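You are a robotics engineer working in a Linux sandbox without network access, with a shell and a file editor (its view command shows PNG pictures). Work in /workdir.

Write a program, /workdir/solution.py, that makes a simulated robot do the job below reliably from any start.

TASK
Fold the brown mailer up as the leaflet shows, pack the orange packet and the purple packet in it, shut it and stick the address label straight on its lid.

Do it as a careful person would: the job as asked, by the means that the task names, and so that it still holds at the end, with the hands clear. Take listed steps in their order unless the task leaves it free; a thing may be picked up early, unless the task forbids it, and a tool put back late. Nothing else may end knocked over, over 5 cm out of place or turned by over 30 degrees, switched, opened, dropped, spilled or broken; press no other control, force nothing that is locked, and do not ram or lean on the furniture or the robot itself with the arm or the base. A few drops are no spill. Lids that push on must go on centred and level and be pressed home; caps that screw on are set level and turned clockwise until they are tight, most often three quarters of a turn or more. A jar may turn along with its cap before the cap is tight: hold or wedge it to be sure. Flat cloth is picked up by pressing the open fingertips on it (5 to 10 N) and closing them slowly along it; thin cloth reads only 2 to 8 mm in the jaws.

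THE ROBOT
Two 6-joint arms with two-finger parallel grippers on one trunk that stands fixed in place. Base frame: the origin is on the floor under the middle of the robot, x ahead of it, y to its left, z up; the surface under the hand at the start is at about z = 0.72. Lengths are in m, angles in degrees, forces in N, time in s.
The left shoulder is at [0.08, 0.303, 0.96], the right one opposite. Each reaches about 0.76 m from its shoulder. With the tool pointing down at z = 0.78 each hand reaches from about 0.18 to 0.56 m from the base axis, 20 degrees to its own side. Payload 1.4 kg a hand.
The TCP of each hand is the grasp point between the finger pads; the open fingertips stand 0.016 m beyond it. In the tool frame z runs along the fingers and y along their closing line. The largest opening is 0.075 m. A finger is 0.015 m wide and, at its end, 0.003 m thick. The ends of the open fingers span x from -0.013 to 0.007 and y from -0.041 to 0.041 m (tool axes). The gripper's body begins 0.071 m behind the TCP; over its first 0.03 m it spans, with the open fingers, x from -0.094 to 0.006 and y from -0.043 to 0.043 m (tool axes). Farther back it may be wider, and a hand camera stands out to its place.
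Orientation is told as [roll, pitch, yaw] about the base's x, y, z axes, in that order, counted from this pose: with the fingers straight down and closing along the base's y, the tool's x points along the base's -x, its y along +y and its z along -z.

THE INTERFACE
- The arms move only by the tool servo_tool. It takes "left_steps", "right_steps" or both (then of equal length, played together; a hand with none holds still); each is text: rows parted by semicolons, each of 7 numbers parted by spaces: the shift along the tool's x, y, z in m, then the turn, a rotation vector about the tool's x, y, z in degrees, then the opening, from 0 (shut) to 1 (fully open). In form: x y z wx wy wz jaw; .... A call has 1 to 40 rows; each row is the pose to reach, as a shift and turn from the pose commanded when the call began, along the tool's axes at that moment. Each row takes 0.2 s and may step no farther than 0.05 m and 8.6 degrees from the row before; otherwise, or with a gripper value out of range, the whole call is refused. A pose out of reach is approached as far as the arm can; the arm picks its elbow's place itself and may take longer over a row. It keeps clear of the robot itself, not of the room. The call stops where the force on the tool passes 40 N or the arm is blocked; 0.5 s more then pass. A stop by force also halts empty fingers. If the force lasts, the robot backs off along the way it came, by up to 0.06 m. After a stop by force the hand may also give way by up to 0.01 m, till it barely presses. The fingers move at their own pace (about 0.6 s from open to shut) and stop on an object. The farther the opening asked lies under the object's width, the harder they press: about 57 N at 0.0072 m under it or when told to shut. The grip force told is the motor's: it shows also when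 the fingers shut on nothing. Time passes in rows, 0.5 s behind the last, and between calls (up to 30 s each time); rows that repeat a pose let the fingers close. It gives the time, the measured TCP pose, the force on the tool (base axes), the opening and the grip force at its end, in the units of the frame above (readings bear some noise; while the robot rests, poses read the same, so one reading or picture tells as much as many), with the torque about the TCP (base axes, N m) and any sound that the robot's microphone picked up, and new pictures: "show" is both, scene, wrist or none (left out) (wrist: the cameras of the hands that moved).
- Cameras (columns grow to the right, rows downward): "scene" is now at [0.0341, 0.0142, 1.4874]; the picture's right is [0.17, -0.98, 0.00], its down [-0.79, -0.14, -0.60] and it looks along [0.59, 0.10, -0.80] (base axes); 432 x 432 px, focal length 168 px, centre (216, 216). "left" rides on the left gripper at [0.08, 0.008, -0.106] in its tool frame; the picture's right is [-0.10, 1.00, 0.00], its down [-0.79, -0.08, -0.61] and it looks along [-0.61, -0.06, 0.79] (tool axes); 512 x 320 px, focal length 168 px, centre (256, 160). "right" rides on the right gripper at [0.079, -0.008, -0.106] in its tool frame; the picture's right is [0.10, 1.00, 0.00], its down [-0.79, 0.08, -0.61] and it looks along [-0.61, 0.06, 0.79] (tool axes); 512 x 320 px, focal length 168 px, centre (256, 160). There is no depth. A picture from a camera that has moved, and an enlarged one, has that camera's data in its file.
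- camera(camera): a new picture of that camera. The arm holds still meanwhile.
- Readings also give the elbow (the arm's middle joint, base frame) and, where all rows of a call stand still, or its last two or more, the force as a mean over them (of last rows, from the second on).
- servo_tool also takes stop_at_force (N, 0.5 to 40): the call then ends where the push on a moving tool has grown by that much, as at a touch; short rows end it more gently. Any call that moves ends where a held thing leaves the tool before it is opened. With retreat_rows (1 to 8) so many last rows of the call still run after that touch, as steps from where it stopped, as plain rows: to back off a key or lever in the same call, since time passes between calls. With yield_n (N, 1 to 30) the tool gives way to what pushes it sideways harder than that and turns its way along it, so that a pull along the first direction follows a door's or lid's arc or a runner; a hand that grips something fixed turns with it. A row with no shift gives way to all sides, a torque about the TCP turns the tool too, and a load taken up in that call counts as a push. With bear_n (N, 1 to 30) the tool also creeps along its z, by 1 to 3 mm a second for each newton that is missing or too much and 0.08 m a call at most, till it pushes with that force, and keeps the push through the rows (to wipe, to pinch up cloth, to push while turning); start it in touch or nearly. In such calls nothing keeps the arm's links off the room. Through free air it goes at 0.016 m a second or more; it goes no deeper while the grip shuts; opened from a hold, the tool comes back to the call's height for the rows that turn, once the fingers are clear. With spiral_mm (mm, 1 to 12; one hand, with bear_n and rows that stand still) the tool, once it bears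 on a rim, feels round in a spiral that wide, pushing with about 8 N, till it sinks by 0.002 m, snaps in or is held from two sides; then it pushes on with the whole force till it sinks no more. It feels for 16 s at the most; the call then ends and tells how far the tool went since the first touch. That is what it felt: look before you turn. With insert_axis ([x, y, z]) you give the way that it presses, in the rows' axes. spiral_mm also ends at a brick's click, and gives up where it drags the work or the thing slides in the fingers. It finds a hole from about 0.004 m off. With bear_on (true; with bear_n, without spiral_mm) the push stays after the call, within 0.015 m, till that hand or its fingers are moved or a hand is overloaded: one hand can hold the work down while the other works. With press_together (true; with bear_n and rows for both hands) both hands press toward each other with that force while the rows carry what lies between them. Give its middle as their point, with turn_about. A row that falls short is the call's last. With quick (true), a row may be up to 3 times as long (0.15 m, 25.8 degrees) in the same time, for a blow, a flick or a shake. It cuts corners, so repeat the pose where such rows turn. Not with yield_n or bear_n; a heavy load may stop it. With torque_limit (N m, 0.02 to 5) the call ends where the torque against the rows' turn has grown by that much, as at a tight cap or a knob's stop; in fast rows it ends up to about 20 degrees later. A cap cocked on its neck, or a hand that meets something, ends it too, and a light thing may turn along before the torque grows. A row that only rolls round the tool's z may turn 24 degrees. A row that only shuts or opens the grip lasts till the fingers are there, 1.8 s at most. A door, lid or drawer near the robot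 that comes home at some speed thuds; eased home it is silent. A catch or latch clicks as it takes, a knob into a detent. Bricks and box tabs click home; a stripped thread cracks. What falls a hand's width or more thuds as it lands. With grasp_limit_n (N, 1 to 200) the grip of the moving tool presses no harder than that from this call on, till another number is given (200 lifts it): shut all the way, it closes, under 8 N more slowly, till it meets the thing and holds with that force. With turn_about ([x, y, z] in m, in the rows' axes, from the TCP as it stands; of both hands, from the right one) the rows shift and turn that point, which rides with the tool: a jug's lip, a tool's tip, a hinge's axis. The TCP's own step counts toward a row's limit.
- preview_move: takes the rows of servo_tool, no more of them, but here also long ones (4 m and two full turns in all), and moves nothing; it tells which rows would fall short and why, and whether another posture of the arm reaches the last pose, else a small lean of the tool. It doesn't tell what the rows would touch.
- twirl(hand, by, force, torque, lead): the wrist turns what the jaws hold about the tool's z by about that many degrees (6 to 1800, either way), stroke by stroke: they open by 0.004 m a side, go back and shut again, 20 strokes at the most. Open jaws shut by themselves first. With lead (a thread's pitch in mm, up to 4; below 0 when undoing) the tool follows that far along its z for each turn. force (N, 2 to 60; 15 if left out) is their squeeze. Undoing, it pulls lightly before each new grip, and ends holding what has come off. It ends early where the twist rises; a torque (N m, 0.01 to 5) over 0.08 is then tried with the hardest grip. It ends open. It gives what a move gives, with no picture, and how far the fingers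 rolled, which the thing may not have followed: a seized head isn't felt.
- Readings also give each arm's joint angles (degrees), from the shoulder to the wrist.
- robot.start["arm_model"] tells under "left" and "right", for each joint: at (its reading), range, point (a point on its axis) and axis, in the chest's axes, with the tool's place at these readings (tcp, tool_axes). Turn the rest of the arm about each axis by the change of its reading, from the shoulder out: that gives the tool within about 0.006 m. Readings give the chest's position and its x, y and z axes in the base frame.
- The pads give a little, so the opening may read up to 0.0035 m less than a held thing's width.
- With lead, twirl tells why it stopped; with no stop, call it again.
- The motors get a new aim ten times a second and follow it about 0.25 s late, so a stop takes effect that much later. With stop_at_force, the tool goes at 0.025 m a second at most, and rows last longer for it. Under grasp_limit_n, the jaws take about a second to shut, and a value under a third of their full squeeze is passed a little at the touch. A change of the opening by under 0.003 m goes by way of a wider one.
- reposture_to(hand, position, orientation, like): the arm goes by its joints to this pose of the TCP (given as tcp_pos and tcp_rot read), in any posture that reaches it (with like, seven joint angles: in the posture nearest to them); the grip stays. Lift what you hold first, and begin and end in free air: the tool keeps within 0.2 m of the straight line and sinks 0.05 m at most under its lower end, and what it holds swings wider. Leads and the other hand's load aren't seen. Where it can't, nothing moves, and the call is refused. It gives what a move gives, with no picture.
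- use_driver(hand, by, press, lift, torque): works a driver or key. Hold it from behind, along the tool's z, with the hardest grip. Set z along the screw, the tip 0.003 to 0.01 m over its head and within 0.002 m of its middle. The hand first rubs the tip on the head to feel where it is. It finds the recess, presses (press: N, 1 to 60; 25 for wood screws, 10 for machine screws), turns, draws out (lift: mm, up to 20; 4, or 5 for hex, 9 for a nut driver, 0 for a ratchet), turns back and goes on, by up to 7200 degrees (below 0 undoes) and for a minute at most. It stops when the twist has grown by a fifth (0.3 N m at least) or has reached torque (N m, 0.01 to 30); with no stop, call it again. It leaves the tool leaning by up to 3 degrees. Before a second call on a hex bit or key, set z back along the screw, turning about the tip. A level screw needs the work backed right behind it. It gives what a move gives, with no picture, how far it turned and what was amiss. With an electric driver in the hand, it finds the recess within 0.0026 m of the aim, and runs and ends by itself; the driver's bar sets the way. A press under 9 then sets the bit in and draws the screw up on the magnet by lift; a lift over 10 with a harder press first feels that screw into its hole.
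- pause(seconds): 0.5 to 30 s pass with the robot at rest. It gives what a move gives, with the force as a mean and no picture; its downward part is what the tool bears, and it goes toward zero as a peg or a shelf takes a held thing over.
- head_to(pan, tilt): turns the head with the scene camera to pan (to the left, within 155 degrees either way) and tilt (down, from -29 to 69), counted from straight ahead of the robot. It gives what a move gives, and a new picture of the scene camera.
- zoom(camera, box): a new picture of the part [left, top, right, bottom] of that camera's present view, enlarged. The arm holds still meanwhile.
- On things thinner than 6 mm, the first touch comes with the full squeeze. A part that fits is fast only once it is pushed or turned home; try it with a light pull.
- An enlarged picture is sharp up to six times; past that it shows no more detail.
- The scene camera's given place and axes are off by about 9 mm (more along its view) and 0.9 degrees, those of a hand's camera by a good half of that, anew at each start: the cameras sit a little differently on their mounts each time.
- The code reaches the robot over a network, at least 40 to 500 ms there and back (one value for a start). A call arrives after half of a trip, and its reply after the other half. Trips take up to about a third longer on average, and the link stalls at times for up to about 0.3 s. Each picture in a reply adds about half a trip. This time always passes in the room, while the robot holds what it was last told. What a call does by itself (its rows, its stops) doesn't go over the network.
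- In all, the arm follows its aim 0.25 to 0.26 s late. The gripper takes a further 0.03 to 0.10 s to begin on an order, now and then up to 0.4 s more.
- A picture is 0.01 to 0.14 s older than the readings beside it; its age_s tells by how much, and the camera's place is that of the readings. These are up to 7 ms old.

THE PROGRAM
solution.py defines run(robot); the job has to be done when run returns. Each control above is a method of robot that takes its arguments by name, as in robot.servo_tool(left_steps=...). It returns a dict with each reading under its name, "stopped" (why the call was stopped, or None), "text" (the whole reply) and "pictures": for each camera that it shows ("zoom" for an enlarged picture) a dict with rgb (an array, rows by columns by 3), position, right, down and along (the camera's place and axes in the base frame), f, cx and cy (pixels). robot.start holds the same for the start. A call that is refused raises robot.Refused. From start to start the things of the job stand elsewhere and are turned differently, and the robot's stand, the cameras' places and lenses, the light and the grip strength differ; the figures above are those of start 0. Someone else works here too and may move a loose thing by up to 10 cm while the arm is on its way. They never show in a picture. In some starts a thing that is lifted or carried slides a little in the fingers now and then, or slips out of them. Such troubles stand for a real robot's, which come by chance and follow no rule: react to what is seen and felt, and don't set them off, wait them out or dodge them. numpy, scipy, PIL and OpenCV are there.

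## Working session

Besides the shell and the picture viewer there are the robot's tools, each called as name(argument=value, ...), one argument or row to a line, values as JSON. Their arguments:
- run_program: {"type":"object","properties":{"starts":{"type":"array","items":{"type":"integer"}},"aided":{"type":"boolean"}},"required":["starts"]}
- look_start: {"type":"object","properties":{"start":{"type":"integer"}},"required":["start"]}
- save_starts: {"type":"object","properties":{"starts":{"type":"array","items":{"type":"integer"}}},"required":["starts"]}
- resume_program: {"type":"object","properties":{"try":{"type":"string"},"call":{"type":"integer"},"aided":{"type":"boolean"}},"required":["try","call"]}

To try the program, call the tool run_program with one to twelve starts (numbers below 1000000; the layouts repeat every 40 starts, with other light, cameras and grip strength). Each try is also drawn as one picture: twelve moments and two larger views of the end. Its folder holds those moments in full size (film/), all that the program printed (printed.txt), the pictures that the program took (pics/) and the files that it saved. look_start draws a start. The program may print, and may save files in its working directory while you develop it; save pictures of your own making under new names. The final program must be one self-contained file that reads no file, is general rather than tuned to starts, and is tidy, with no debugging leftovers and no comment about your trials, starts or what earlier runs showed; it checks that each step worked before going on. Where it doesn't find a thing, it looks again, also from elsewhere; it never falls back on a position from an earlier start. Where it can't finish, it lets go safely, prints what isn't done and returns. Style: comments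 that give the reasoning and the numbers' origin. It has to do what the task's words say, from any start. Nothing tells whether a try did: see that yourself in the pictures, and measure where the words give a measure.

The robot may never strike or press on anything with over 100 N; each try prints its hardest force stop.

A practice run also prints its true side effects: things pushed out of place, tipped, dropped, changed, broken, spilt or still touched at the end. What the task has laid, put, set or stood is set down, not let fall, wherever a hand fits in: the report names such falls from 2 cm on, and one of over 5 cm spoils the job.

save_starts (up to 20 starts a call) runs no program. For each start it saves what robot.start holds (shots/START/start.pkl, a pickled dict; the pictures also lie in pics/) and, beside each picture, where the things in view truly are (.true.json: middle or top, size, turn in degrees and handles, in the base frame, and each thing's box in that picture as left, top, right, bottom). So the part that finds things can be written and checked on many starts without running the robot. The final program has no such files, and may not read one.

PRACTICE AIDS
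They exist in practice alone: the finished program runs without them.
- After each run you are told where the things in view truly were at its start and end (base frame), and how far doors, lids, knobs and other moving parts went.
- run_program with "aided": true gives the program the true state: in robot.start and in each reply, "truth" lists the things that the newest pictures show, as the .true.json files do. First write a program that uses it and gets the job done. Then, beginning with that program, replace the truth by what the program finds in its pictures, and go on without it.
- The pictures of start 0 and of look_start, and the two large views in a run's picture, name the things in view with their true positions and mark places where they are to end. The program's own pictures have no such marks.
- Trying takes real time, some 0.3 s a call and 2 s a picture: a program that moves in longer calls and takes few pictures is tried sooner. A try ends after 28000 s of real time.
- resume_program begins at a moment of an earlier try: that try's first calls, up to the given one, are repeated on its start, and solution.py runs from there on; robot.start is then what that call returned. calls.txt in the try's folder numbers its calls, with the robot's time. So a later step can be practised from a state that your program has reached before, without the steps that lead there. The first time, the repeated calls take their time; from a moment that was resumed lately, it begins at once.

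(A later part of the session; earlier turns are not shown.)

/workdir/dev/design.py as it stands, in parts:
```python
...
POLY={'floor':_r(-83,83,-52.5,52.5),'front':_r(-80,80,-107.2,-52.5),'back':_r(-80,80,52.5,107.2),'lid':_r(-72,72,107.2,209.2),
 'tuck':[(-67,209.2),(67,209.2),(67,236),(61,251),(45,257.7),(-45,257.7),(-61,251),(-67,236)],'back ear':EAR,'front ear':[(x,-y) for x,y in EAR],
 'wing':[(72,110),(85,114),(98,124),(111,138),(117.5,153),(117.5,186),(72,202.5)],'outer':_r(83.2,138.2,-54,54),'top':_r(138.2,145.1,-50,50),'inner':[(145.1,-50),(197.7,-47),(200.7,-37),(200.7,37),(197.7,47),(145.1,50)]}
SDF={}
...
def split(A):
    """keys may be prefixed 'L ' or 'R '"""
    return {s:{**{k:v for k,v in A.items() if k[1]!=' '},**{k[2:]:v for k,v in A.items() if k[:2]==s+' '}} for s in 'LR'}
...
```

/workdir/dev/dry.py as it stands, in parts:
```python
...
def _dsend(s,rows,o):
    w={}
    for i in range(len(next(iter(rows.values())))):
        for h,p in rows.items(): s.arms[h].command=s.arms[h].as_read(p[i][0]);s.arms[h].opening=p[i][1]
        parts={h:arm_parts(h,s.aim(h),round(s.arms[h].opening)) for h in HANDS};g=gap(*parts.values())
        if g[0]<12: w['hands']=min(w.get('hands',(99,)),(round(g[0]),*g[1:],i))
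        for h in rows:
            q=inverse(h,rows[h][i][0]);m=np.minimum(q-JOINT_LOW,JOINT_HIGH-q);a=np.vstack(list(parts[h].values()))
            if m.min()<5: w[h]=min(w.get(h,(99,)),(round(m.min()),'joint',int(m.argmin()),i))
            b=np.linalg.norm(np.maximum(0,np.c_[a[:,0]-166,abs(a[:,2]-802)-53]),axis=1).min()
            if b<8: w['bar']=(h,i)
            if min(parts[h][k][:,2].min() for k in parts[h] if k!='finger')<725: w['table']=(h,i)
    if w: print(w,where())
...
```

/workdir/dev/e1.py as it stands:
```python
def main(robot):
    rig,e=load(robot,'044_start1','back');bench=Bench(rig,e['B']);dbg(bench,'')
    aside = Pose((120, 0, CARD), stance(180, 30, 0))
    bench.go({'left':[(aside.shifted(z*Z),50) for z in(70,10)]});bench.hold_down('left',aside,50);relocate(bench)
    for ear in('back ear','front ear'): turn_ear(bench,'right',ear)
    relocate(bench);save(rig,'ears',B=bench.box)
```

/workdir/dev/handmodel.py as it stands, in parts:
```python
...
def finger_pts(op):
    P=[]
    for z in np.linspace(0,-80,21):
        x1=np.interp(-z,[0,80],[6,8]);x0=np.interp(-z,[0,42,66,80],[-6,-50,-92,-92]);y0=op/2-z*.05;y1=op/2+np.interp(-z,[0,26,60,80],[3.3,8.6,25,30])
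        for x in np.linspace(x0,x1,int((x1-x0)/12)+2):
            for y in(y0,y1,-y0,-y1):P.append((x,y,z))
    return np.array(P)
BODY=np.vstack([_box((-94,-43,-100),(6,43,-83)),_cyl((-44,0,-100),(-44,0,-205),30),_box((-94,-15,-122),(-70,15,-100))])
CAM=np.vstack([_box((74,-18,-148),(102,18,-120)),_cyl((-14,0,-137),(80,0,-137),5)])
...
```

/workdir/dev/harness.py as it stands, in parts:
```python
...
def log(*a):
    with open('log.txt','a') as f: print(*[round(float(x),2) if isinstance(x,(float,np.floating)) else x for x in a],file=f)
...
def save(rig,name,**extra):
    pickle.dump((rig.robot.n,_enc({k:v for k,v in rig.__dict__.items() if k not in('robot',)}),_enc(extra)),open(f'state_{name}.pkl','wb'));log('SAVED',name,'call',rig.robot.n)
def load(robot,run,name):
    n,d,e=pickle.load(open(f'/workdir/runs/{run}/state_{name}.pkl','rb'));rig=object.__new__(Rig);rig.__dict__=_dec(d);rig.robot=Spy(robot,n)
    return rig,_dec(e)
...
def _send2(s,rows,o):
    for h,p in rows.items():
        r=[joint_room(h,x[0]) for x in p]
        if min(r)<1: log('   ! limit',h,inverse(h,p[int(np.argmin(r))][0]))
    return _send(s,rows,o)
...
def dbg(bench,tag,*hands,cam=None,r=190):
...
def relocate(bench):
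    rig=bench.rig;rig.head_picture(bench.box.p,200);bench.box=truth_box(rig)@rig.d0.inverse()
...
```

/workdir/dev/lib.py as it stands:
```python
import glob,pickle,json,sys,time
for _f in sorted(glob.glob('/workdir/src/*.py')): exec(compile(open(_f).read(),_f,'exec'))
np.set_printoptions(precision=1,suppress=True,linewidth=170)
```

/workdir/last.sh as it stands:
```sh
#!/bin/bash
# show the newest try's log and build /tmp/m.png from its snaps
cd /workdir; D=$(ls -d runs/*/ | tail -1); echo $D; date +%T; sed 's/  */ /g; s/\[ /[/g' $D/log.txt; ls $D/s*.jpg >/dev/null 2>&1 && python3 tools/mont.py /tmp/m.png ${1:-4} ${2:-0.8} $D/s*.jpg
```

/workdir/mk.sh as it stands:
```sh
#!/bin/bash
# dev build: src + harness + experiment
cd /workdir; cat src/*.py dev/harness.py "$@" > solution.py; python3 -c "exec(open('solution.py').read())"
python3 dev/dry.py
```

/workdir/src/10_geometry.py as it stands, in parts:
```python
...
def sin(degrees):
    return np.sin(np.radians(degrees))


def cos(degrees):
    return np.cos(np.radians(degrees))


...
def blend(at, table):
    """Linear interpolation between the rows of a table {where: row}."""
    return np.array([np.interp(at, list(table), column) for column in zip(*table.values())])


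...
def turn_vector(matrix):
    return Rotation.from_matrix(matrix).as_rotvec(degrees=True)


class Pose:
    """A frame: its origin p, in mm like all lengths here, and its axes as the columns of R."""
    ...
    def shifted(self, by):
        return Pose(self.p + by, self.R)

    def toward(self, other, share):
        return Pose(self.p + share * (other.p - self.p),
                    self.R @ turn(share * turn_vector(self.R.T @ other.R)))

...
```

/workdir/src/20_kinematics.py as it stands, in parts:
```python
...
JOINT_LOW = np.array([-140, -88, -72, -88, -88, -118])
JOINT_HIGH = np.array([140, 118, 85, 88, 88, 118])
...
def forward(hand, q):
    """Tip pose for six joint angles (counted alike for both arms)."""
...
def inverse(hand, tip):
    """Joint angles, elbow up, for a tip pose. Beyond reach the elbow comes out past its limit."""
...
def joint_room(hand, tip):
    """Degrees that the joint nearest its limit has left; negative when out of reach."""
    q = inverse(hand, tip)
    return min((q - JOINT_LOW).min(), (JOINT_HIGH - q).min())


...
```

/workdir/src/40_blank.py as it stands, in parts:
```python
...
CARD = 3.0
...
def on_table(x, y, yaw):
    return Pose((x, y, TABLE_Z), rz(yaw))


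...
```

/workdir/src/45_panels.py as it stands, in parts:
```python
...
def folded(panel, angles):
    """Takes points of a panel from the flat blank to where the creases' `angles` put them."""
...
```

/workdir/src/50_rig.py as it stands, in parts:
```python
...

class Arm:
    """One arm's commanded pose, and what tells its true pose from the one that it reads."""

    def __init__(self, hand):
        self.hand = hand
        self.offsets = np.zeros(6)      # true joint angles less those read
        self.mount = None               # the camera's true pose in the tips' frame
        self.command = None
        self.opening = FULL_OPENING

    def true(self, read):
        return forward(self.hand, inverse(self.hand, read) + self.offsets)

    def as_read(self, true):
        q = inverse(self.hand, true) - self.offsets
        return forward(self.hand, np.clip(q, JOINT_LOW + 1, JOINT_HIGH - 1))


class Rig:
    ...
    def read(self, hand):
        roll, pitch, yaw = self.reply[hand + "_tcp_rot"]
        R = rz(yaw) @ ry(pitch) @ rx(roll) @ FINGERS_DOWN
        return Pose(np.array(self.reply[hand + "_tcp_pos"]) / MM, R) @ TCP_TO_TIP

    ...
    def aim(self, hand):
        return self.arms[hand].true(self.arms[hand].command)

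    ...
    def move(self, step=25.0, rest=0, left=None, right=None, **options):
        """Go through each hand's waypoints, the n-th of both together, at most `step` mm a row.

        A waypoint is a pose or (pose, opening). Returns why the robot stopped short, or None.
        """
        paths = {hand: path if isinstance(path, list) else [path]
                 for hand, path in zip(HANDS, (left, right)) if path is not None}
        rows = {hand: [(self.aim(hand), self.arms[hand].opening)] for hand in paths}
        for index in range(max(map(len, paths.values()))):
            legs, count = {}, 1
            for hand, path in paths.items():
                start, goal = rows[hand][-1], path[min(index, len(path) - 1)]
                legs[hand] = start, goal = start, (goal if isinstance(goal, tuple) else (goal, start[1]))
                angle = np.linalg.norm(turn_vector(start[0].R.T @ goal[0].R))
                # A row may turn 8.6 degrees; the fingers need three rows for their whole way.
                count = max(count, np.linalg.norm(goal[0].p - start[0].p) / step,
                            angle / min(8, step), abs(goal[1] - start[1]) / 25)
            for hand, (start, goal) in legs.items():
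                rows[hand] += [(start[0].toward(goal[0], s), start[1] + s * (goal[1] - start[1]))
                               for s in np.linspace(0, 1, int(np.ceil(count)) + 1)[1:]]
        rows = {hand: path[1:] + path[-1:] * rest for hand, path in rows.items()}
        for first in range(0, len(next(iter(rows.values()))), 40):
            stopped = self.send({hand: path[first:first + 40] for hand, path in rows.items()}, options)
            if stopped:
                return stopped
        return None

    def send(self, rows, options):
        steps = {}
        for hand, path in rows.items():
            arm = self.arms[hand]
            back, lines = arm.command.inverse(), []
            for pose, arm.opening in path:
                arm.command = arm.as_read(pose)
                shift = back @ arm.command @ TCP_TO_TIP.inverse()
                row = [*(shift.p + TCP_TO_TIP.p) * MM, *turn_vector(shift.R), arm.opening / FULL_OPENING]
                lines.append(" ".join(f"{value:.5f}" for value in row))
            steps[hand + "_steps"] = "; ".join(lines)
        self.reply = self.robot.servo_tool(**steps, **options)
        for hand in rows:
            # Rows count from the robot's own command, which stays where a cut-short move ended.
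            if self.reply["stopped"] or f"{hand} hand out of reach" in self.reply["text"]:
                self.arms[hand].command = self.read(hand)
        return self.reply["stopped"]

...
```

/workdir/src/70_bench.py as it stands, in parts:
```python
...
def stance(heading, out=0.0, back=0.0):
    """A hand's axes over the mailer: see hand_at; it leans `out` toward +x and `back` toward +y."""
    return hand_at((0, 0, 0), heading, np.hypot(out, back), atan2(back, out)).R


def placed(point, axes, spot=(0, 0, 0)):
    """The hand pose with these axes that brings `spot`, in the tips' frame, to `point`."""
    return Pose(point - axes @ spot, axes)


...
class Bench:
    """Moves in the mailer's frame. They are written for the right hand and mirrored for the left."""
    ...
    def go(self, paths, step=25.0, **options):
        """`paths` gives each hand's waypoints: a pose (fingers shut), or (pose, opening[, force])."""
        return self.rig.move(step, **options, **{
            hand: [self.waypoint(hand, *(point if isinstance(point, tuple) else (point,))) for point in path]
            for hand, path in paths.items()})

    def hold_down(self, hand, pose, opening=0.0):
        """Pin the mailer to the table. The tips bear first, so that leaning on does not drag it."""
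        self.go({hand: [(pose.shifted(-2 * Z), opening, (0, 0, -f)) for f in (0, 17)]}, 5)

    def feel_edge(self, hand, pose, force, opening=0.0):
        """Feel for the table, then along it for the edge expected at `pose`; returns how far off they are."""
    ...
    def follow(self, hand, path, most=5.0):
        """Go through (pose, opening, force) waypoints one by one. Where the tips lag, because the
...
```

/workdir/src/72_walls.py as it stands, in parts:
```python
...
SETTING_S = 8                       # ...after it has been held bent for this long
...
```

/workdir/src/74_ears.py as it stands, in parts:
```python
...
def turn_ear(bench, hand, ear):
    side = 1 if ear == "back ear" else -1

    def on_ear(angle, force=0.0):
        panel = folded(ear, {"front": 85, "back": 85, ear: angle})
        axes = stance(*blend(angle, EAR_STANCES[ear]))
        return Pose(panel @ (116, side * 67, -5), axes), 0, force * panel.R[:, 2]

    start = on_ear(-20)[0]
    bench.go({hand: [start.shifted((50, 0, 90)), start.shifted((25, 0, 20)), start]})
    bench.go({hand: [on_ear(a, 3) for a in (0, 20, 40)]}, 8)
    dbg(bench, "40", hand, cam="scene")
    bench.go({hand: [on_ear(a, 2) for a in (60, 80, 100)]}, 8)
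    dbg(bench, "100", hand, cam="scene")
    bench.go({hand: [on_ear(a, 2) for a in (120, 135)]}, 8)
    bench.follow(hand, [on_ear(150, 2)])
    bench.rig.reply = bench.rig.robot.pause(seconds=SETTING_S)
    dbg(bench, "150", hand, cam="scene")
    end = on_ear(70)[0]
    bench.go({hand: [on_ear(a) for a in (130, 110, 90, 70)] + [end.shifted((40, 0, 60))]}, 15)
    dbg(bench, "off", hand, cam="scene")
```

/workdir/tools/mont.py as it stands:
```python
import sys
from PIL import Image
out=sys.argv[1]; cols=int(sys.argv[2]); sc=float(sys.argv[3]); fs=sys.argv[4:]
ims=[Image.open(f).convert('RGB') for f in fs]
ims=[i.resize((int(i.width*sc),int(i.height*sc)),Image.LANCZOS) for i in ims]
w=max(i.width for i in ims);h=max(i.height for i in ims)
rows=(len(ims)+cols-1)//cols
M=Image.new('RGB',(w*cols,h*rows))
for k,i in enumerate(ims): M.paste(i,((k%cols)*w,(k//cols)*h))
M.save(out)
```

View /tmp/m.png

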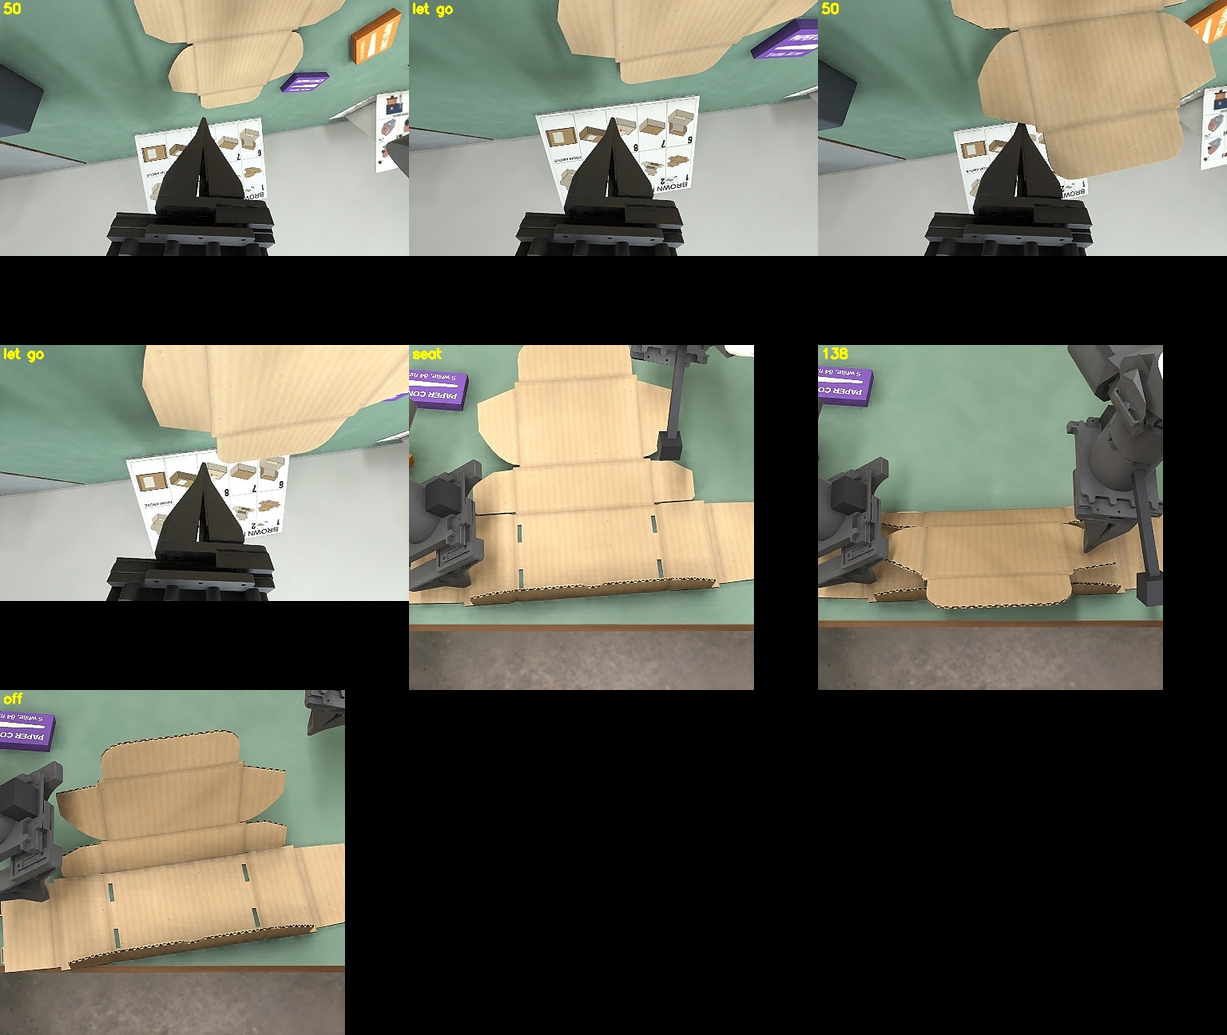

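```bash
cd /workdir && python3 - <<'E'
import re
s=open('src/50_rig.py').read()
s=s.replace('''        q = inverse(self.hand, true) - self.offsets
        return forward(self.hand, np.clip(q, JOINT_LOW + 1, JOINT_HIGH - 1))
''','''        """The pose to ask for. Where a joint would pass its limit, the hand leans to keep the tips in place."""
        def miss(joints):
            pose = forward(self.hand, joints + self.offsets)
            return np.r_[pose.p - true.p, 0.2 * turn_vector(true.R.T @ pose.R)]

        q, limits = inverse(self.hand, true) - self.offsets, (JOINT_LOW + 1, JOINT_HIGH - 1)
        if (q != np.clip(q, *limits)).any():
            q = least_squares(miss, np.clip(q, *limits), bounds=limits, method="dogbox", max_nfev=15).x
        return forward(self.hand, q)
''')
a=s.index('        rows = {hand: [(self.aim(hand)');b=s.index('        for first in range(0')
s=s[:a]+'''        rows = {hand: [(self.arms[hand].command, self.arms[hand].opening)] for hand in paths}
        here = {hand: (self.aim(hand), self.arms[hand].opening) for hand in paths}
        for index in range(max(map(len, paths.values()))):
            there = {hand: path[min(index, len(path) - 1)] for hand, path in paths.items()}
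            there = {hand: goal if isinstance(goal, tuple) else (goal, here[hand][1]) for hand, goal in there.items()}
            for row in steps_between(here, there, step, min(7.5, step)):
                asked = {hand: (self.arms[hand].as_read(pose), opening) for hand, (pose, opening) in row.items()}
                # The robot refuses rows of over 50 mm or 8.6 degrees.
                for part in steps_between({hand: rows[hand][-1] for hand in rows}, asked, 46, 8.4):
                    for hand in rows:
                        rows[hand].append(part[hand])
            here = there
        rows = {hand: path[1:] + path[-1:] * rest for hand, path in rows.items()}
'''+s[b:]
s=s.replace('''            for pose, arm.opening in path:
                arm.command = arm.as_read(pose)
''','''            for arm.command, arm.opening in path:
''')
s=s.replace('''class Arm:''','''def steps_between(starts, goals, shift, angle):
    """Even steps from one (pose, opening) of each hand to the next, none over `shift` and `angle`."""
    count = 1
    for hand, (start, was) in starts.items():
        goal, opening = goals[hand]
        # The fingers need three rows for their whole way.
        count = max(count, np.linalg.norm(goal.p - start.p) / shift, abs(opening - was) / 25.01,
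                    np.linalg.norm(turn_vector(start.R.T @ goal.R)) / angle)
    return [{hand: (start.toward(goals[hand][0], share), was + share * (goals[hand][1] - was))
             for hand, (start, was) in starts.items()} for share in np.linspace(0, 1, int(np.ceil(count)) + 1)[1:]]


class Arm:''')
open('src/50_rig.py','w').write(s)
h=open('dev/harness.py').read()
h=h.replace("if min(r)<1: log('   ! limit',h,inverse(h,p[int(np.argmin(r))][0]))","if min(r)<1.01: log('   ! limit',h,sum(x<1.01 for x in r),'of',len(r))")
open('dev/harness.py','w').write(h)
d=open('dev/dry.py').read()
d=d.replace("s.arms[h].as_read(p[i][0])","p[i][0]")
open('dev/dry.py','w').write(d)
l=open('last.sh').read()
l=l.replace("ls $D/s*.jpg >/dev/null","python3 -c \"from PIL import Image;Image.new('RGB',(8,8)).save('/tmp/m.png')\"; ls $D/s*.jpg >/dev/null")
open('last.sh','w').write(l)
e=open('src/74_ears.py').read()
e=e.replace("start.shifted((50, 0, 90)), start.shifted((25, 0, 20))","start.shifted((50, -30, 50)), start.shifted((35, 0, 10))")
open('src/74_ears.py','w').write(e)
E
./mk.sh dev/e1.py
```

```text
{'right': (1, 'joint', 3, 8)} turn_ear:bench.go({hand: [start.shifted((50, -30, 50)), start.shifted((35, 0, 1
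dry done
```

resume_program(
  try="044_start1",
  call=107,
  aided=true,
)

```text
start 1: the program ran to its end; ended at 280 s after 28 calls; force stops 0; side effects: ord mailer left side is still touched; picture: runs/046_start1/film.png
truly, at the start (base frame, m): brown mailer middle [0.414, -0.024, 0.721], turned -91.0 degrees; orange packet middle [0.505, 0.259, 0.728], turned 54.0 degrees; brown mailer inside top [0.418, -0.024, 0.723], turned -91.0 degrees; purple packet middle [0.601, 0.2, 0.728], turned 85.0 degrees; address label middle [0.459, -0.368, 0.795], turned -84.0 degrees; brown mailer right front ear middle [0.333, -0.125, 0.721], turned to -0.0 degrees (shut 90.0, open 0.0); pin cap middle [0.38, 0.535, 0.738], turned -47.0 degrees; brown mailer right wall top middle [0.412, -0.166, 0.721], turned to 0.0 degrees (shut 90.0, open 0.0); brown mailer right outer wall middle [0.412, -0.135, 0.721], turned to -0.0 degrees (shut 90.0, open 0.0); brown mailer right inner wall middle [0.411, -0.196, 0.721], turned to 0.0 degrees (shut 90.0, open 0.0); brown mailer front wall middle [0.334, -0.023, 0.721], turned to 0.0 degrees (shut 90.0, open 0.0); wooden hub middle [0.39, 0.615, 0.746], turned -118.0 degrees; axle cap middle [0.445, 0.534, 0.742], turned 81.0 degrees; brown mailer right back ear middle [0.491, -0.128, 0.721], turned to 0.0 degrees (shut 90.0, open 0.0); bobbin cradle middle [0.465, 0.58, 0.73], turned -90.0 degrees; brown mailer back wall middle [0.494, -0.025, 0.721], turned to -0.0 degrees (shut 90.0, open 0.0)
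truly, at the end (base frame, m): brown mailer middle [0.364, -0.011, 0.721], turned -81.0 degrees; orange packet middle [0.505, 0.259, 0.728], turned 54.0 degrees; brown mailer inside top [0.368, -0.01, 0.723], turned -81.0 degrees; purple packet middle [0.601, 0.2, 0.728], turned 85.0 degrees; address label middle [0.459, -0.368, 0.795], turned -84.0 degrees; brown mailer left wall top middle [0.342, 0.129, 0.721], turned to 2.3 degrees (shut 90.0, open 0.0); brown mailer left outer wall middle [0.347, 0.099, 0.721], turned to -0.1 degrees (shut 90.0, open 0.0); brown mailer left inner wall middle [0.337, 0.159, 0.723], turned to 0.2 degrees (shut 90.0, open 0.0); brown mailer left front ear middle [0.289, 0.081, 0.746], turned to -1.1 degrees (shut 90.0, open 0.0); brown mailer left back ear middle [0.413, 0.101, 0.744], turned to -0.8 degrees (shut 90.0, open 0.0); brown mailer right front ear middle [0.34, -0.099, 0.753], turned to 82.4 degrees (shut 90.0, open 0.0); brown mailer right wall top middle [0.387, -0.151, 0.722], turned to -0.1 degrees (shut 90.0, open 0.0); brown mailer right inner wall middle [0.392, -0.181, 0.722], turned to 0.1 degrees (shut 90.0, open 0.0); brown mailer right outer wall middle [0.382, -0.12, 0.722], turned to 0.0 degrees (shut 90.0, open 0.0); brown mailer right back ear middle [0.422, -0.084, 0.755], turned to 85.2 degrees (shut 90.0, open 0.0); brown mailer right lid wing middle [0.467, -0.082, 0.822], turned to 44.7 degrees (shut 90.0, open 0.0)
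truly, parts that move: brown mailer right front ear turns from 90 (shut) to 0 (open) degrees: -0 at the start, -1.1 to 140.7 on the way, 82.4 at the end; brown mailer right wall top turns from 90 (shut) to 0 (open) degrees: 0 at the start, -0.2 to 0 on the way, -0.1 at the end; brown mailer right outer wall turns from 90 (shut) to 0 (open) degrees: -0 at the start, -0.1 to 0.1 on the way, 0 at the end; brown mailer right inner wall turns from 90 (shut) to 0 (open) degrees: 0 at the start, 0 to 0.1 on the way, 0.1 at the end; brown mailer front wall turns from 90 (shut) to 0 (open) degrees: 0 at the start, 0 to 91.9 on the way, 74.2 at the end; brown mailer right back ear turns from 90 (shut) to 0 (open) degrees: 0 at the start, -0.8 to 147.7 on the way, 85.2 at the end; brown mailer back wall turns from 90 (shut) to 0 (open) degrees: -0 at the start, -0 to 88.3 on the way, 60.3 at the end; brown mailer left lid wing turns from 90 (shut) to 0 (open) degrees: -12.3 at the start, -13.3 to -12.3 on the way, -13.3 at the end
```

```bash
cd /workdir && ./last.sh 4 0.7
```

```text
runs/046_start1/
17:53:39
#107 t220 d[-0 -0 0] B=78 F=80 Lfe=-1 Lid=5 Lw=-12 Rw=1
 ! limit right 4 of 12
#113 t231 40 d[-0 -0 0] Lt=1 Rbe=46 Rfe=-1 |r [109.1 29.1 17.7] e[1 1 -3] F[1 5 -1]
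#115 t234 100 d[-0 -0 0] tilt3 B=88 Lo=3 Lt=2 Rbe=92 Rw=64 |r [81.8 23.3 18.7] e[5 5 -3] F[4 5 -4]
 lag [1. -6. -3.] F [-0.8 0.6 -0.3]
 lag [1. -3. -2.] F [-0.5 0. -0.2]
#120 t248 150 d[-0 -0 0] B=69 Lo=-0 Rbe=145 Rw=59 |r [50.9 33.1 19.6] e[1 1 0] F[0 1 0]
#122 t252 off d[-0 -0 0] Rbe=85 Rw=45 |r [138.5 21.9 76.2] e[0 0 -3] F[0 4 -3]
#125 t259 40 d[1 -0 0] F=92 Rfe=51 |r [109.8 -27.2 22.5] e[3 -3 -2] F[0 -3 0]
#127 t262 100 d[1 -0 0] B=60 F=83 Rfe=100 |r [78.5 -18.3 20.5] e[3 1 -1] F[1 -3 1]
 lag [1. 4. -3.] F [-1.1 -1. -1.5]
 lag [0. 2. -1.] F [-1.1 -0.7 -1.8]
#132 t275 150 d[1 -0 0] F=74 Rfe=140 |r [51.9 -32.3 18.4] e[0 3 1] F[1 -1 1]
#134 t278 off d[1 -0 0] Rfe=82 |r [138.3 -23. 76.3] e[0 -1 -2] F[-1 -1 -3]
SAVED ears call 135
```

View /tmp/m.png

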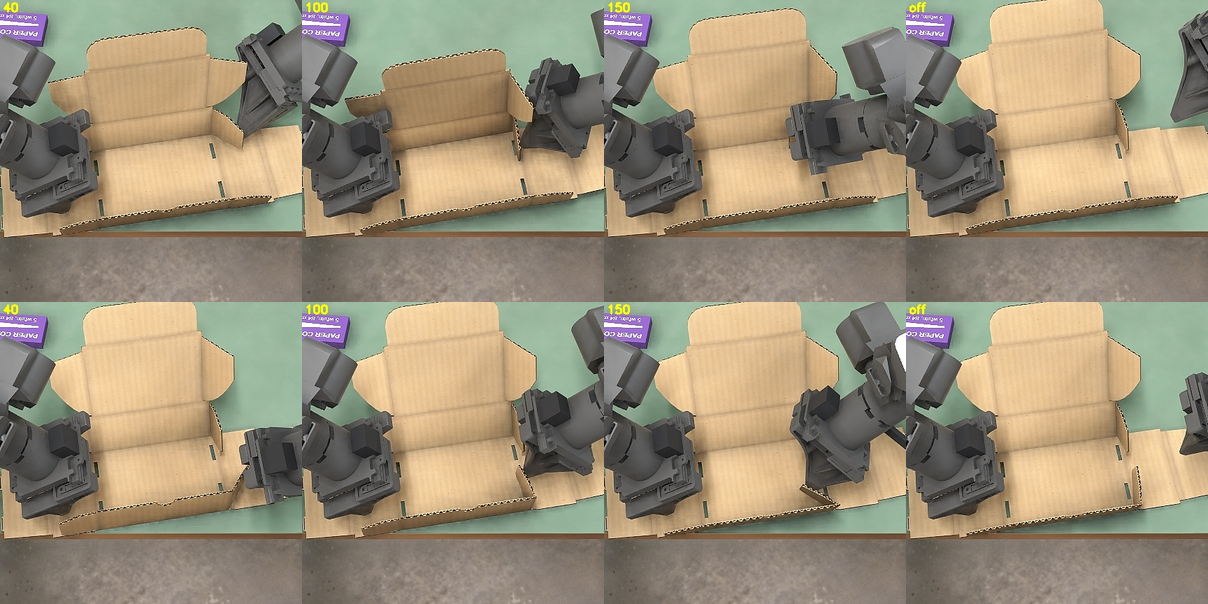

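```bash
cd /workdir
cat >> dev/design.py <<'E'
def quick(T,As,boxes,op=0,tip=12,skip=()):
    """margins of a right-hand pose: (card, joints, table, bar)"""
    f=finger_pts(op);a=T@np.vstack([f[f[:,2]<-tip],BODY,CAM]);d=-(T.inverse()@a)[:,2];w=np.interp(d,(12,60),(3,1))
    c=999
    for A in As:
        S=split(A)
        for k in POLY:
            if k in skip: continue
            q=folded(k,S['R']).inverse()@a;ij=np.clip(np.rint(q[:,:2]*2+700).astype(int),0,1399)
            c=min(c,((np.hypot(SDF[k][ij[:,1],ij[:,0]],q[:,2]-1.5)-1.5)*w).min())
    return c,min(joint_room('right',B@T) for B in boxes),a[d>60,2].min(),min(np.linalg.norm(np.maximum(0,np.c_[b[:,0]-166,abs(b[:,2]-802)-53]),axis=1).min() for b in(B@a for B in boxes))
def dp(keys,axes,fn,jump):
    from scipy.ndimage import maximum_filter
    from multiprocessing import Pool
    import itertools
    G=list(itertools.product(*axes));sh=[len(a) for a in axes]
    with Pool() as p: V=[np.array(p.starmap(fn,[(k,g) for g in G])).reshape(sh+[-1]) for k in keys]
    S=[-np.exp(-np.clip(v,-50,99)/4).sum(-1) for v in V];acc=[S[0]]
    for s in S[1:]: acc.append(s+maximum_filter(acc[-1],[2*j+1 for j in jump],mode='nearest'))
    i=np.unravel_index(acc[-1].argmax(),sh);out=[]
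    for n in range(len(keys)-1,-1,-1):
        out.append((keys[n],[int(a[j]) for a,j in zip(axes,i)],V[n][i].round().astype(int)))
        if n:
            sl=tuple(slice(max(0,j-k),j+k+1) for j,k in zip(i,jump));m=acc[n-1][sl];i=tuple(s.start+j for s,j in zip(sl,np.unravel_index(m.argmax(),m.shape)))
    for o in out[::-1]: print(*o)
E
nproc; cat > /tmp/d1.py <<'E'
exec(open('/workdir/dev/design.py').read())
BX=[on_table(x,y,a) for x,y,a in((335,50,-90),(335,-50,-90),(385,50,-90),(385,-50,-90))]
def fn(th,st):
    wm=np.interp(th,(-20,0,20,40,90,120,140),(85,108,108,100,96,97,100))
    As=[{'front':80,'back':w,'lid':l,'R back ear':max(th,0)} for w,l in((78,0),(88,3),(wm,5))]
    p=np.array((80+36*cos(th)+5*sin(th),52.5-36*sin(th)+5*cos(th),np.interp(th,(60,140),(26,16))))
    T=Pose(p,stance(*st));r=quick(T,As,BX,skip=('back ear',));e=quick(T,[{**As[1],'back':92}],BX[:1])[0]
    return (*r,e+4)
dp([-15,0,20,40,55,70,85,100,120,138],[range(80,251,10),range(35,71,5),range(-50,21,10)],fn,(2,1,1))
E
time python3 /tmp/d1.py
```

```text
2
-15 [90, 45, 10] [ 23  31  38 153  31]
0 [100, 40, 20] [ 19  12  35 167  15]
20 [80, 45, 10] [ 24  36  29 131  18]
40 [90, 50, 10] [ 26  37  31 119  25]
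55 [90, 55, 0] [26 33 38 93 28]
70 [80, 55, -10] [24 33 36 65 29]
85 [80, 60, -10] [22 28 25 63 26]
100 [80, 60, -10] [15 29 23 62 22]
120 [80, 60, -20] [ 8 27 17 48 15]
138 [80, 60, -30] [ 3 10  9 39 10]
real	0m56.170s
user	1m28.158s
sys	0m0.345s
```

```bash
cd /workdir && cat > src/74_ears.py <<'E'
# -------------------------------------------------------------------- ears

# Stances, by the ear's angle, in which only the fingertips touch the card.
EAR_STANCES = {
    "back ear": {0: (90, 45, 10), 40: (88, 50, 5), 70: (82, 56, -8), 100: (80, 60, -14), 132: (80, 60, -25)},
    "front ear": {0: (180, 20, -24), 45: (180, 38, -14), 90: (165, 44, -10), 138: (145, 42, -6)}}


def turn_ear(bench, hand, ear):
    side, most = (1 if ear == "back ear" else -1), max(EAR_STANCES[ear])

    def on_ear(angle, height, force=0.0):
        along, inward = np.array([(cos(angle), -side * sin(angle), 0), (-sin(angle), -side * cos(angle), 0)])
        axes = stance(*blend(angle, EAR_STANCES[ear]))
        return Pose((80, side * 52.5, height) + 36 * along - 5 * inward, axes), 0, force * inward

    start = on_ear(-25, 28)[0]
    bench.go({hand: [start.shifted((50, -30 * side, 40)), start.shifted((35, 0, 5)), start]})
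    bench.go({hand: [on_ear(a, 28, 3) for a in (0, 20, 40)]}, 8)
    dbg(bench, "40", hand, cam="scene")
    bench.go({hand: [on_ear(a, h, 2) for a, h in ((60, 27), (80, 25), (100, 22), (118, 19))]}, 8)
    bench.follow(hand, [on_ear(most, 17, 2)])
    bench.rig.reply = bench.rig.robot.pause(seconds=SETTING_S)
    dbg(bench, "most", hand, cam="scene")
    end = on_ear(60, 15)[0]
    bench.go({hand: [on_ear(a, 14) for a in (115, 95, 75)] + [end, end.shifted((50, 0, 50))]}, 15)
    dbg(bench, "off", hand, cam="scene")


E
cat > dev/e1.py <<'E'
def main(robot):
    rig,e=load(robot,'044_start1','back');bench=Bench(rig,e['B']);dbg(bench,'')
    aside = Pose((152, 0, CARD), stance(180, 42, 0))
    bench.go({'left':[(aside.shifted(z*Z),60) for z in(70,10)]});bench.hold_down('left',aside,60);relocate(bench)
    for ear in('back ear','front ear'): turn_ear(bench,'right',ear)
    relocate(bench);save(rig,'ears',B=bench.box)
E
./mk.sh dev/e1.py
```

```text
dry done
```

resume_program(
  try="044_start1",
  call=107,
  aided=true,
)

```text
start 1: the program ran to its end; ended at 276 s after 25 calls; force stops 0; side effects: ord mailer left inner is still touched; picture: runs/047_start1/film.png
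truly, at the start (base frame, m): brown mailer middle [0.414, -0.024, 0.721], turned -91.0 degrees; orange packet middle [0.505, 0.259, 0.728], turned 54.0 degrees; brown mailer inside top [0.418, -0.024, 0.723], turned -91.0 degrees; purple packet middle [0.601, 0.2, 0.728], turned 85.0 degrees; address label middle [0.459, -0.368, 0.795], turned -84.0 degrees; brown mailer right front ear middle [0.333, -0.125, 0.721], turned to -0.0 degrees (shut 90.0, open 0.0); pin cap middle [0.38, 0.535, 0.738], turned -47.0 degrees; brown mailer right wall top middle [0.412, -0.166, 0.721], turned to 0.0 degrees (shut 90.0, open 0.0); brown mailer right outer wall middle [0.412, -0.135, 0.721], turned to -0.0 degrees (shut 90.0, open 0.0); brown mailer right inner wall middle [0.411, -0.196, 0.721], turned to 0.0 degrees (shut 90.0, open 0.0); brown mailer front wall middle [0.334, -0.023, 0.721], turned to 0.0 degrees (shut 90.0, open 0.0); wooden hub middle [0.39, 0.615, 0.746], turned -118.0 degrees; axle cap middle [0.445, 0.534, 0.742], turned 81.0 degrees; brown mailer right back ear middle [0.491, -0.128, 0.721], turned to 0.0 degrees (shut 90.0, open 0.0); bobbin cradle middle [0.465, 0.58, 0.73], turned -90.0 degrees; brown mailer back wall middle [0.494, -0.025, 0.721], turned to -0.0 degrees (shut 90.0, open 0.0)
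truly, at the end (base frame, m): brown mailer middle [0.379, -0.012, 0.722], turned -77.0 degrees; orange packet middle [0.505, 0.259, 0.728], turned 54.0 degrees; brown mailer inside top [0.383, -0.011, 0.723], turned -77.0 degrees; purple packet middle [0.601, 0.2, 0.728], turned 85.0 degrees; brown mailer left inner wall middle [0.34, 0.155, 0.721], turned to 1.0 degrees (shut 90.0, open 0.0); brown mailer left wall top middle [0.347, 0.126, 0.721], turned to -0.9 degrees (shut 90.0, open 0.0); brown mailer left outer wall middle [0.354, 0.096, 0.722], turned to -0.0 degrees (shut 90.0, open 0.0); brown mailer right front ear middle [0.347, -0.125, 0.747], turned to 0.6 degrees (shut 90.0, open 0.0); brown mailer left front ear middle [0.3, 0.075, 0.747], turned to -1.1 degrees (shut 90.0, open 0.0); brown mailer left back ear middle [0.413, 0.101, 0.747], turned to -0.8 degrees (shut 90.0, open 0.0); brown mailer right wall top middle [0.411, -0.15, 0.722], turned to 1.1 degrees (shut 90.0, open 0.0); brown mailer right inner wall middle [0.418, -0.18, 0.723], turned to 0.8 degrees (shut 90.0, open 0.0); brown mailer right outer wall middle [0.404, -0.12, 0.722], turned to -0.0 degrees (shut 90.0, open 0.0); brown mailer right back ear middle [0.435, -0.087, 0.752], turned to 76.2 degrees (shut 90.0, open 0.0); brown mailer left lid wing middle [0.434, 0.095, 0.825], turned to -12.4 degrees (shut 90.0, open 0.0); brown mailer right lid wing middle [0.472, -0.085, 0.826], turned to 1.0 degrees (shut 90.0, open 0.0)
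truly, parts that move: brown mailer right front ear turns from 90 (shut) to 0 (open) degrees: -0 at the start, -1.1 to 14 on the way, 0.6 at the end; brown mailer right wall top turns from 90 (shut) to 0 (open) degrees: 0 at the start, -0.2 to 2.5 on the way, 1.1 at the end; brown mailer right outer wall turns from 90 (shut) to 0 (open) degrees: -0 at the start, -4.1 to 0.1 on the way, -0 at the end; brown mailer right inner wall turns from 90 (shut) to 0 (open) degrees: 0 at the start, 0 to 0.8 on the way, 0.8 at the end; brown mailer front wall turns from 90 (shut) to 0 (open) degrees: 0 at the start, 0 to 130.9 on the way, 130.9 at the end; brown mailer right back ear turns from 90 (shut) to 0 (open) degrees: 0 at the start, -0.8 to 133.7 on the way, 76.2 at the end; brown mailer back wall turns from 90 (shut) to 0 (open) degrees: -0 at the start, -0 to 90.5 on the way, 76.7 at the end; brown mailer left lid wing turns from 90 (shut) to 0 (open) degrees: -12.3 at the start, -12.4 to -12.3 on the way, -12.4 at the end
```

```bash
cd /workdir && ./last.sh 3 0.7
```

```text
runs/047_start1/
17:57:10
#107 t220 d[-0 -0 0] B=78 F=80 Lfe=-1 Lid=5 Lw=-12 Rw=1
#113 t231 40 d[-0 -0 0] B=90 Rbe=46 Rfe=-1 |r [108.3 28. 27.1] e[1 2 -4] F[2 7 -5]
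 lag [1. -4. -3.] F [-0.8 0.4 -0.7]
 lag [2. -1. -1.] F [0.1 -0. -0.6]
#118 t245 most d[-0 -0 0] B=80 Rbe=131 |r [57.9 23. 17.6] e[-2 0 1] F[1 0 1]
#120 t248 off d[-0 -0 0] Rbe=76 |r [150.7 23.6 64.3] e[-2 0 -1] F[-1 -1 -2]
#123 t256 40 d[1 3 1] tilt1 F=112 Li=1 Rfe=14 Ro=-4 Rt=2 |r [108.7 -35.4 29.3] e[3 -14 -6] F[2 -8 3]
 lag [2. 14. -2.] F [-1.2 1. -1.3]
 lag [2. 11. -0.] F [-0.5 3. -1.7]
 lag [1. 5. -1.] F [-0.5 3. -1.9]
#129 t271 most d[2 9 2] B=77 F=131 Rfe=0 Ro=0 Rt=1 |r [54.9 -29.1 18. ] e[-2 -18 0] F[1 -3 1]
#131 t275 off d[3 15 4] |r [152.1 -24.1 63.8] e[0 0 -1] F[-1 -1 -3]
SAVED ears call 132
```

View /tmp/m.png

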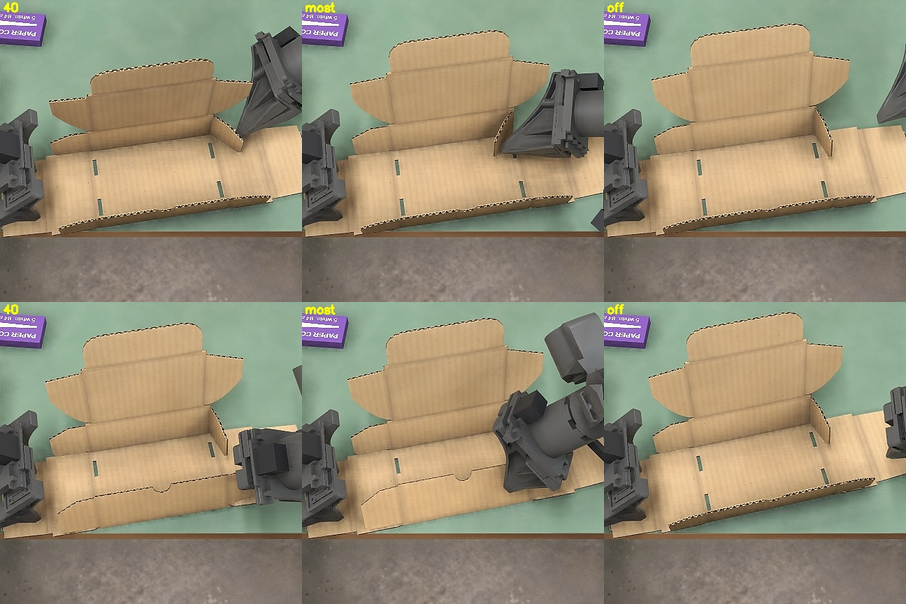

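```bash
cd /workdir && python3 - <<'E'
s=open('src/74_ears.py').read()
s=s.replace("on_ear(-25, 28)","on_ear(-25, 16)").replace("on_ear(a, 28, 3) for a in (0, 20, 40)]","on_ear(a, 16, 3) for a in (0, 20, 40, 55)]")
s=s.replace("[on_ear(a, h, 2) for a, h in ((60, 27), (80, 25), (100, 22), (118, 19))]","[on_ear(a, h, 2) for a, h in ((70, 22), (85, 21), (100, 19), (118, 17))]").replace("on_ear(most, 17, 2)","on_ear(most, 15, 2)").replace("on_ear(a, 14) for","on_ear(a, 13) for")
s=s.replace('dbg(bench, "40", hand, cam="scene")','dbg(bench, "55", hand)')
open('src/74_ears.py','w').write(s)
E
./mk.sh dev/e1.py
```

```text
dry done
```

resume_program(
  try="044_start1",
  call=107,
  aided=true,
)

```text
start 1: the program ran to its end; ended at 274 s after 22 calls; force stops 0; side effects: ord mailer left inner is still touched; picture: runs/048_start1/film.png
truly, at the start (base frame, m): brown mailer middle [0.414, -0.024, 0.721], turned -91.0 degrees; orange packet middle [0.505, 0.259, 0.728], turned 54.0 degrees; brown mailer inside top [0.418, -0.024, 0.723], turned -91.0 degrees; purple packet middle [0.601, 0.2, 0.728], turned 85.0 degrees; address label middle [0.459, -0.368, 0.795], turned -84.0 degrees; brown mailer right front ear middle [0.333, -0.125, 0.721], turned to -0.0 degrees (shut 90.0, open 0.0); pin cap middle [0.38, 0.535, 0.738], turned -47.0 degrees; brown mailer right wall top middle [0.412, -0.166, 0.721], turned to 0.0 degrees (shut 90.0, open 0.0); brown mailer right outer wall middle [0.412, -0.135, 0.721], turned to -0.0 degrees (shut 90.0, open 0.0); brown mailer right inner wall middle [0.411, -0.196, 0.721], turned to 0.0 degrees (shut 90.0, open 0.0); brown mailer front wall middle [0.334, -0.023, 0.721], turned to 0.0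 degrees (shut 90.0, open 0.0); wooden hub middle [0.39, 0.615, 0.746], turned -118.0 degrees; axle cap middle [0.445, 0.534, 0.742], turned 81.0 degrees; brown mailer right back ear middle [0.491, -0.128, 0.721], turned to 0.0 degrees (shut 90.0, open 0.0); bobbin cradle middle [0.465, 0.58, 0.73], turned -90.0 degrees; brown mailer back wall middle [0.494, -0.025, 0.721], turned to -0.0 degrees (shut 90.0, open 0.0)
truly, at the end (base frame, m): brown mailer middle [0.365, -0.012, 0.722], turned -81.0 degrees; orange packet middle [0.505, 0.259, 0.728], turned 54.0 degrees; brown mailer inside top [0.369, -0.011, 0.723], turned -81.0 degrees; purple packet middle [0.601, 0.2, 0.728], turned 85.0 degrees; brown mailer left inner wall middle [0.338, 0.158, 0.721], turned to 1.1 degrees (shut 90.0, open 0.0); brown mailer left wall top middle [0.342, 0.128, 0.721], turned to -1.0 degrees (shut 90.0, open 0.0); brown mailer left outer wall middle [0.347, 0.098, 0.722], turned to -0.0 degrees (shut 90.0, open 0.0); brown mailer right inner wall middle [0.392, -0.182, 0.722], turned to 0.1 degrees (shut 90.0, open 0.0); brown mailer right wall top middle [0.387, -0.152, 0.722], turned to -0.2 degrees (shut 90.0, open 0.0); brown mailer left front ear middle [0.29, 0.08, 0.747], turned to -1.1 degrees (shut 90.0, open 0.0); brown mailer left back ear middle [0.408, 0.099, 0.746], turned to -0.8 degrees (shut 90.0, open 0.0); brown mailer right front ear middle [0.342, -0.101, 0.752], turned to 78.3 degrees (shut 90.0, open 0.0); brown mailer right outer wall middle [0.382, -0.121, 0.722], turned to 0.1 degrees (shut 90.0, open 0.0); brown mailer right back ear middle [0.417, -0.09, 0.753], turned to 75.7 degrees (shut 90.0, open 0.0); brown mailer right lid wing middle [0.458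, -0.09, 0.825], turned to 1.0 degrees (shut 90.0, open 0.0); brown mailer left lid wing middle [0.434, 0.092, 0.824], turned to -12.4 degrees (shut 90.0, open 0.0)
truly, parts that move: brown mailer right front ear turns from 90 (shut) to 0 (open) degrees: -0 at the start, -1.1 to 134.7 on the way, 78.3 at the end; brown mailer right wall top turns from 90 (shut) to 0 (open) degrees: 0 at the start, -0.2 to 0 on the way, -0.2 at the end; brown mailer right outer wall turns from 90 (shut) to 0 (open) degrees: -0 at the start, -0 to 0.1 on the way, 0.1 at the end; brown mailer right inner wall turns from 90 (shut) to 0 (open) degrees: 0 at the start, 0 to 0.1 on the way, 0.1 at the end; brown mailer front wall turns from 90 (shut) to 0 (open) degrees: 0 at the start, 0 to 86.3 on the way, 76.1 at the end; brown mailer right back ear turns from 90 (shut) to 0 (open) degrees: 0 at the start, -0.8 to 131.4 on the way, 75.7 at the end; brown mailer back wall turns from 90 (shut) to 0 (open) degrees: -0 at the start, -0 to 78.3 on the way, 72.8 at the end; brown mailer left lid wing turns from 90 (shut) to 0 (open) degrees: -12.3 at the start, -12.4 to -12.3 on the way, -12.4 at the end
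```

```bash
cd /workdir && ./last.sh 3 0.7
```

```text
runs/048_start1/
17:58:59
#107 t220 d[-0 -0 0] B=78 F=80 Lfe=-1 Lid=5 Lw=-12 Rw=1
#112 t232 55 d[-0 -0 0] tilt1 Li=1 Rbe=62 Rfe=-1 |r [102.1 21.4 14.5] e[1 1 -4] F[2 4 -3]
 lag [1. -3. -2.] F [-0.7 0.4 -0.4]
 lag [1. -1. -1.] F [-0.2 0.1 -0.6]
#117 t245 most d[-0 -0 0] B=73 Rbe=129 |r [58.6 23. 15.8] e[-1 0 1] F[1 0 0]
#119 t248 off d[-0 -0 0] Rbe=76 |r [151.4 23.8 65.2] e[-1 0 0] F[1 2 -4]
#121 t256 55 d[1 1 0] F=86 Rfe=70 |r [101.6 -18.4 21.2] e[3 -1 -1] F[1 -4 2]
 lag [2. 4. -1.] F [-0.7 -0.8 -0.4]
 lag [2. 2. -1.] F [-0.3 -0.4 -0.7]
#126 t270 most d[1 1 0] F=76 Rfe=133 |r [55. -26.9 15.9] e[-1 2 1] F[1 0 1]
#128 t273 off d[1 1 0] Rfe=78 |r [153.5 -24.2 64.5] e[1 0 0] F[1 5 -2]
SAVED ears call 129
```

```bash
cd /workdir && cat > src/76_sides.py <<'E'
# -------------------------------------------------------------- side walls

def roll_side(bench, hand):
    def on_inner(outer, bend, depth, out=0.0, opening=0.0):
        """The inner finger's tip on the inner wall's outer face, `depth` from its free edge."""
        wall = folded("inner", {"outer": outer, "top": min(bend, 90), "inner": max(bend - 90, 0)})
        side = np.interp(outer + bend, (150, 210), (3.3, 0))
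        return placed(wall @ (197.7 - depth, 0, 0), stance(90, out, -20), (0, opening / 2 + side, 0))

    start = on_inner(0, 0, -7)
    bench.go({hand: [start.shifted(z * Z) for z in (60, 12)]})
    level = bench.feel_edge(hand, on_inner(0, 0, 0), np.array((-5, 0, 0)))
    dbg(bench, "felt", hand)
    bench.go({hand: [(on_inner(o, b, d).shifted(level * s), 0, (-f, 0, 0)) for o, b, d, s, f in (
        (0, 0, 0, 1, 6), (6, 6, 0, 1, 6), (15, 16, 0, 1, 5), (30, 28, 2, 1, 4), (50, 40, 15, 0, 3))]}, 12)
    dbg(bench, "up", hand, cam=hand)
    bench.go({hand: [(on_inner(o, b, 15, out, w), w, (-2, 0, 0)) for o, b, out, w in (
        (70, 54, 6, 25), (85, 66, 16, 55), (90, 84, 24, 70))]}, 12)
    dbg(bench, "over", hand, cam=hand)
    bench.go({hand: [(on_inner(90, b, 15, out, w), w) for b, out, w in ((90, 24, 54), (110, 17, 48))]}, 8)
    dbg(bench, "110", hand, cam=hand)
    bench.go({hand: [(on_inner(90, b, 15, out, w), w) for b, out, w in ((135, 9, 39), (150, 5, 30))]}, 8)
    dbg(bench, "150", hand, cam=hand)
    home = Pose((79.7, 0, 20), stance(90, 0, -20))
    bench.go({hand: [(home.shifted(-4 * X), 20), (home, 11)]}, 8, rest=2)
    dbg(bench, "11", hand, cam=hand)
    bench.go({hand: [(home, 0)]}, 8, rest=3, grasp_limit_n=25)
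    dbg(bench, "pinched", hand, cam=hand)
    bench.go({hand: [(home, 30), (home, 30), (home.shifted(70 * Z), 30)]})
    dbg(bench, "off", hand, cam=hand + " scene")


E
cat > dev/e2.py <<'E'
def main(robot):
    rig,e=load(robot,'048_start1','ears');bench=Bench(rig,e['B']);dbg(bench,'')
    roll_side(bench,'right')
    relocate(bench);save(rig,'side',B=bench.box)
E
./mk.sh dev/e2.py
```

```text
dry done
```

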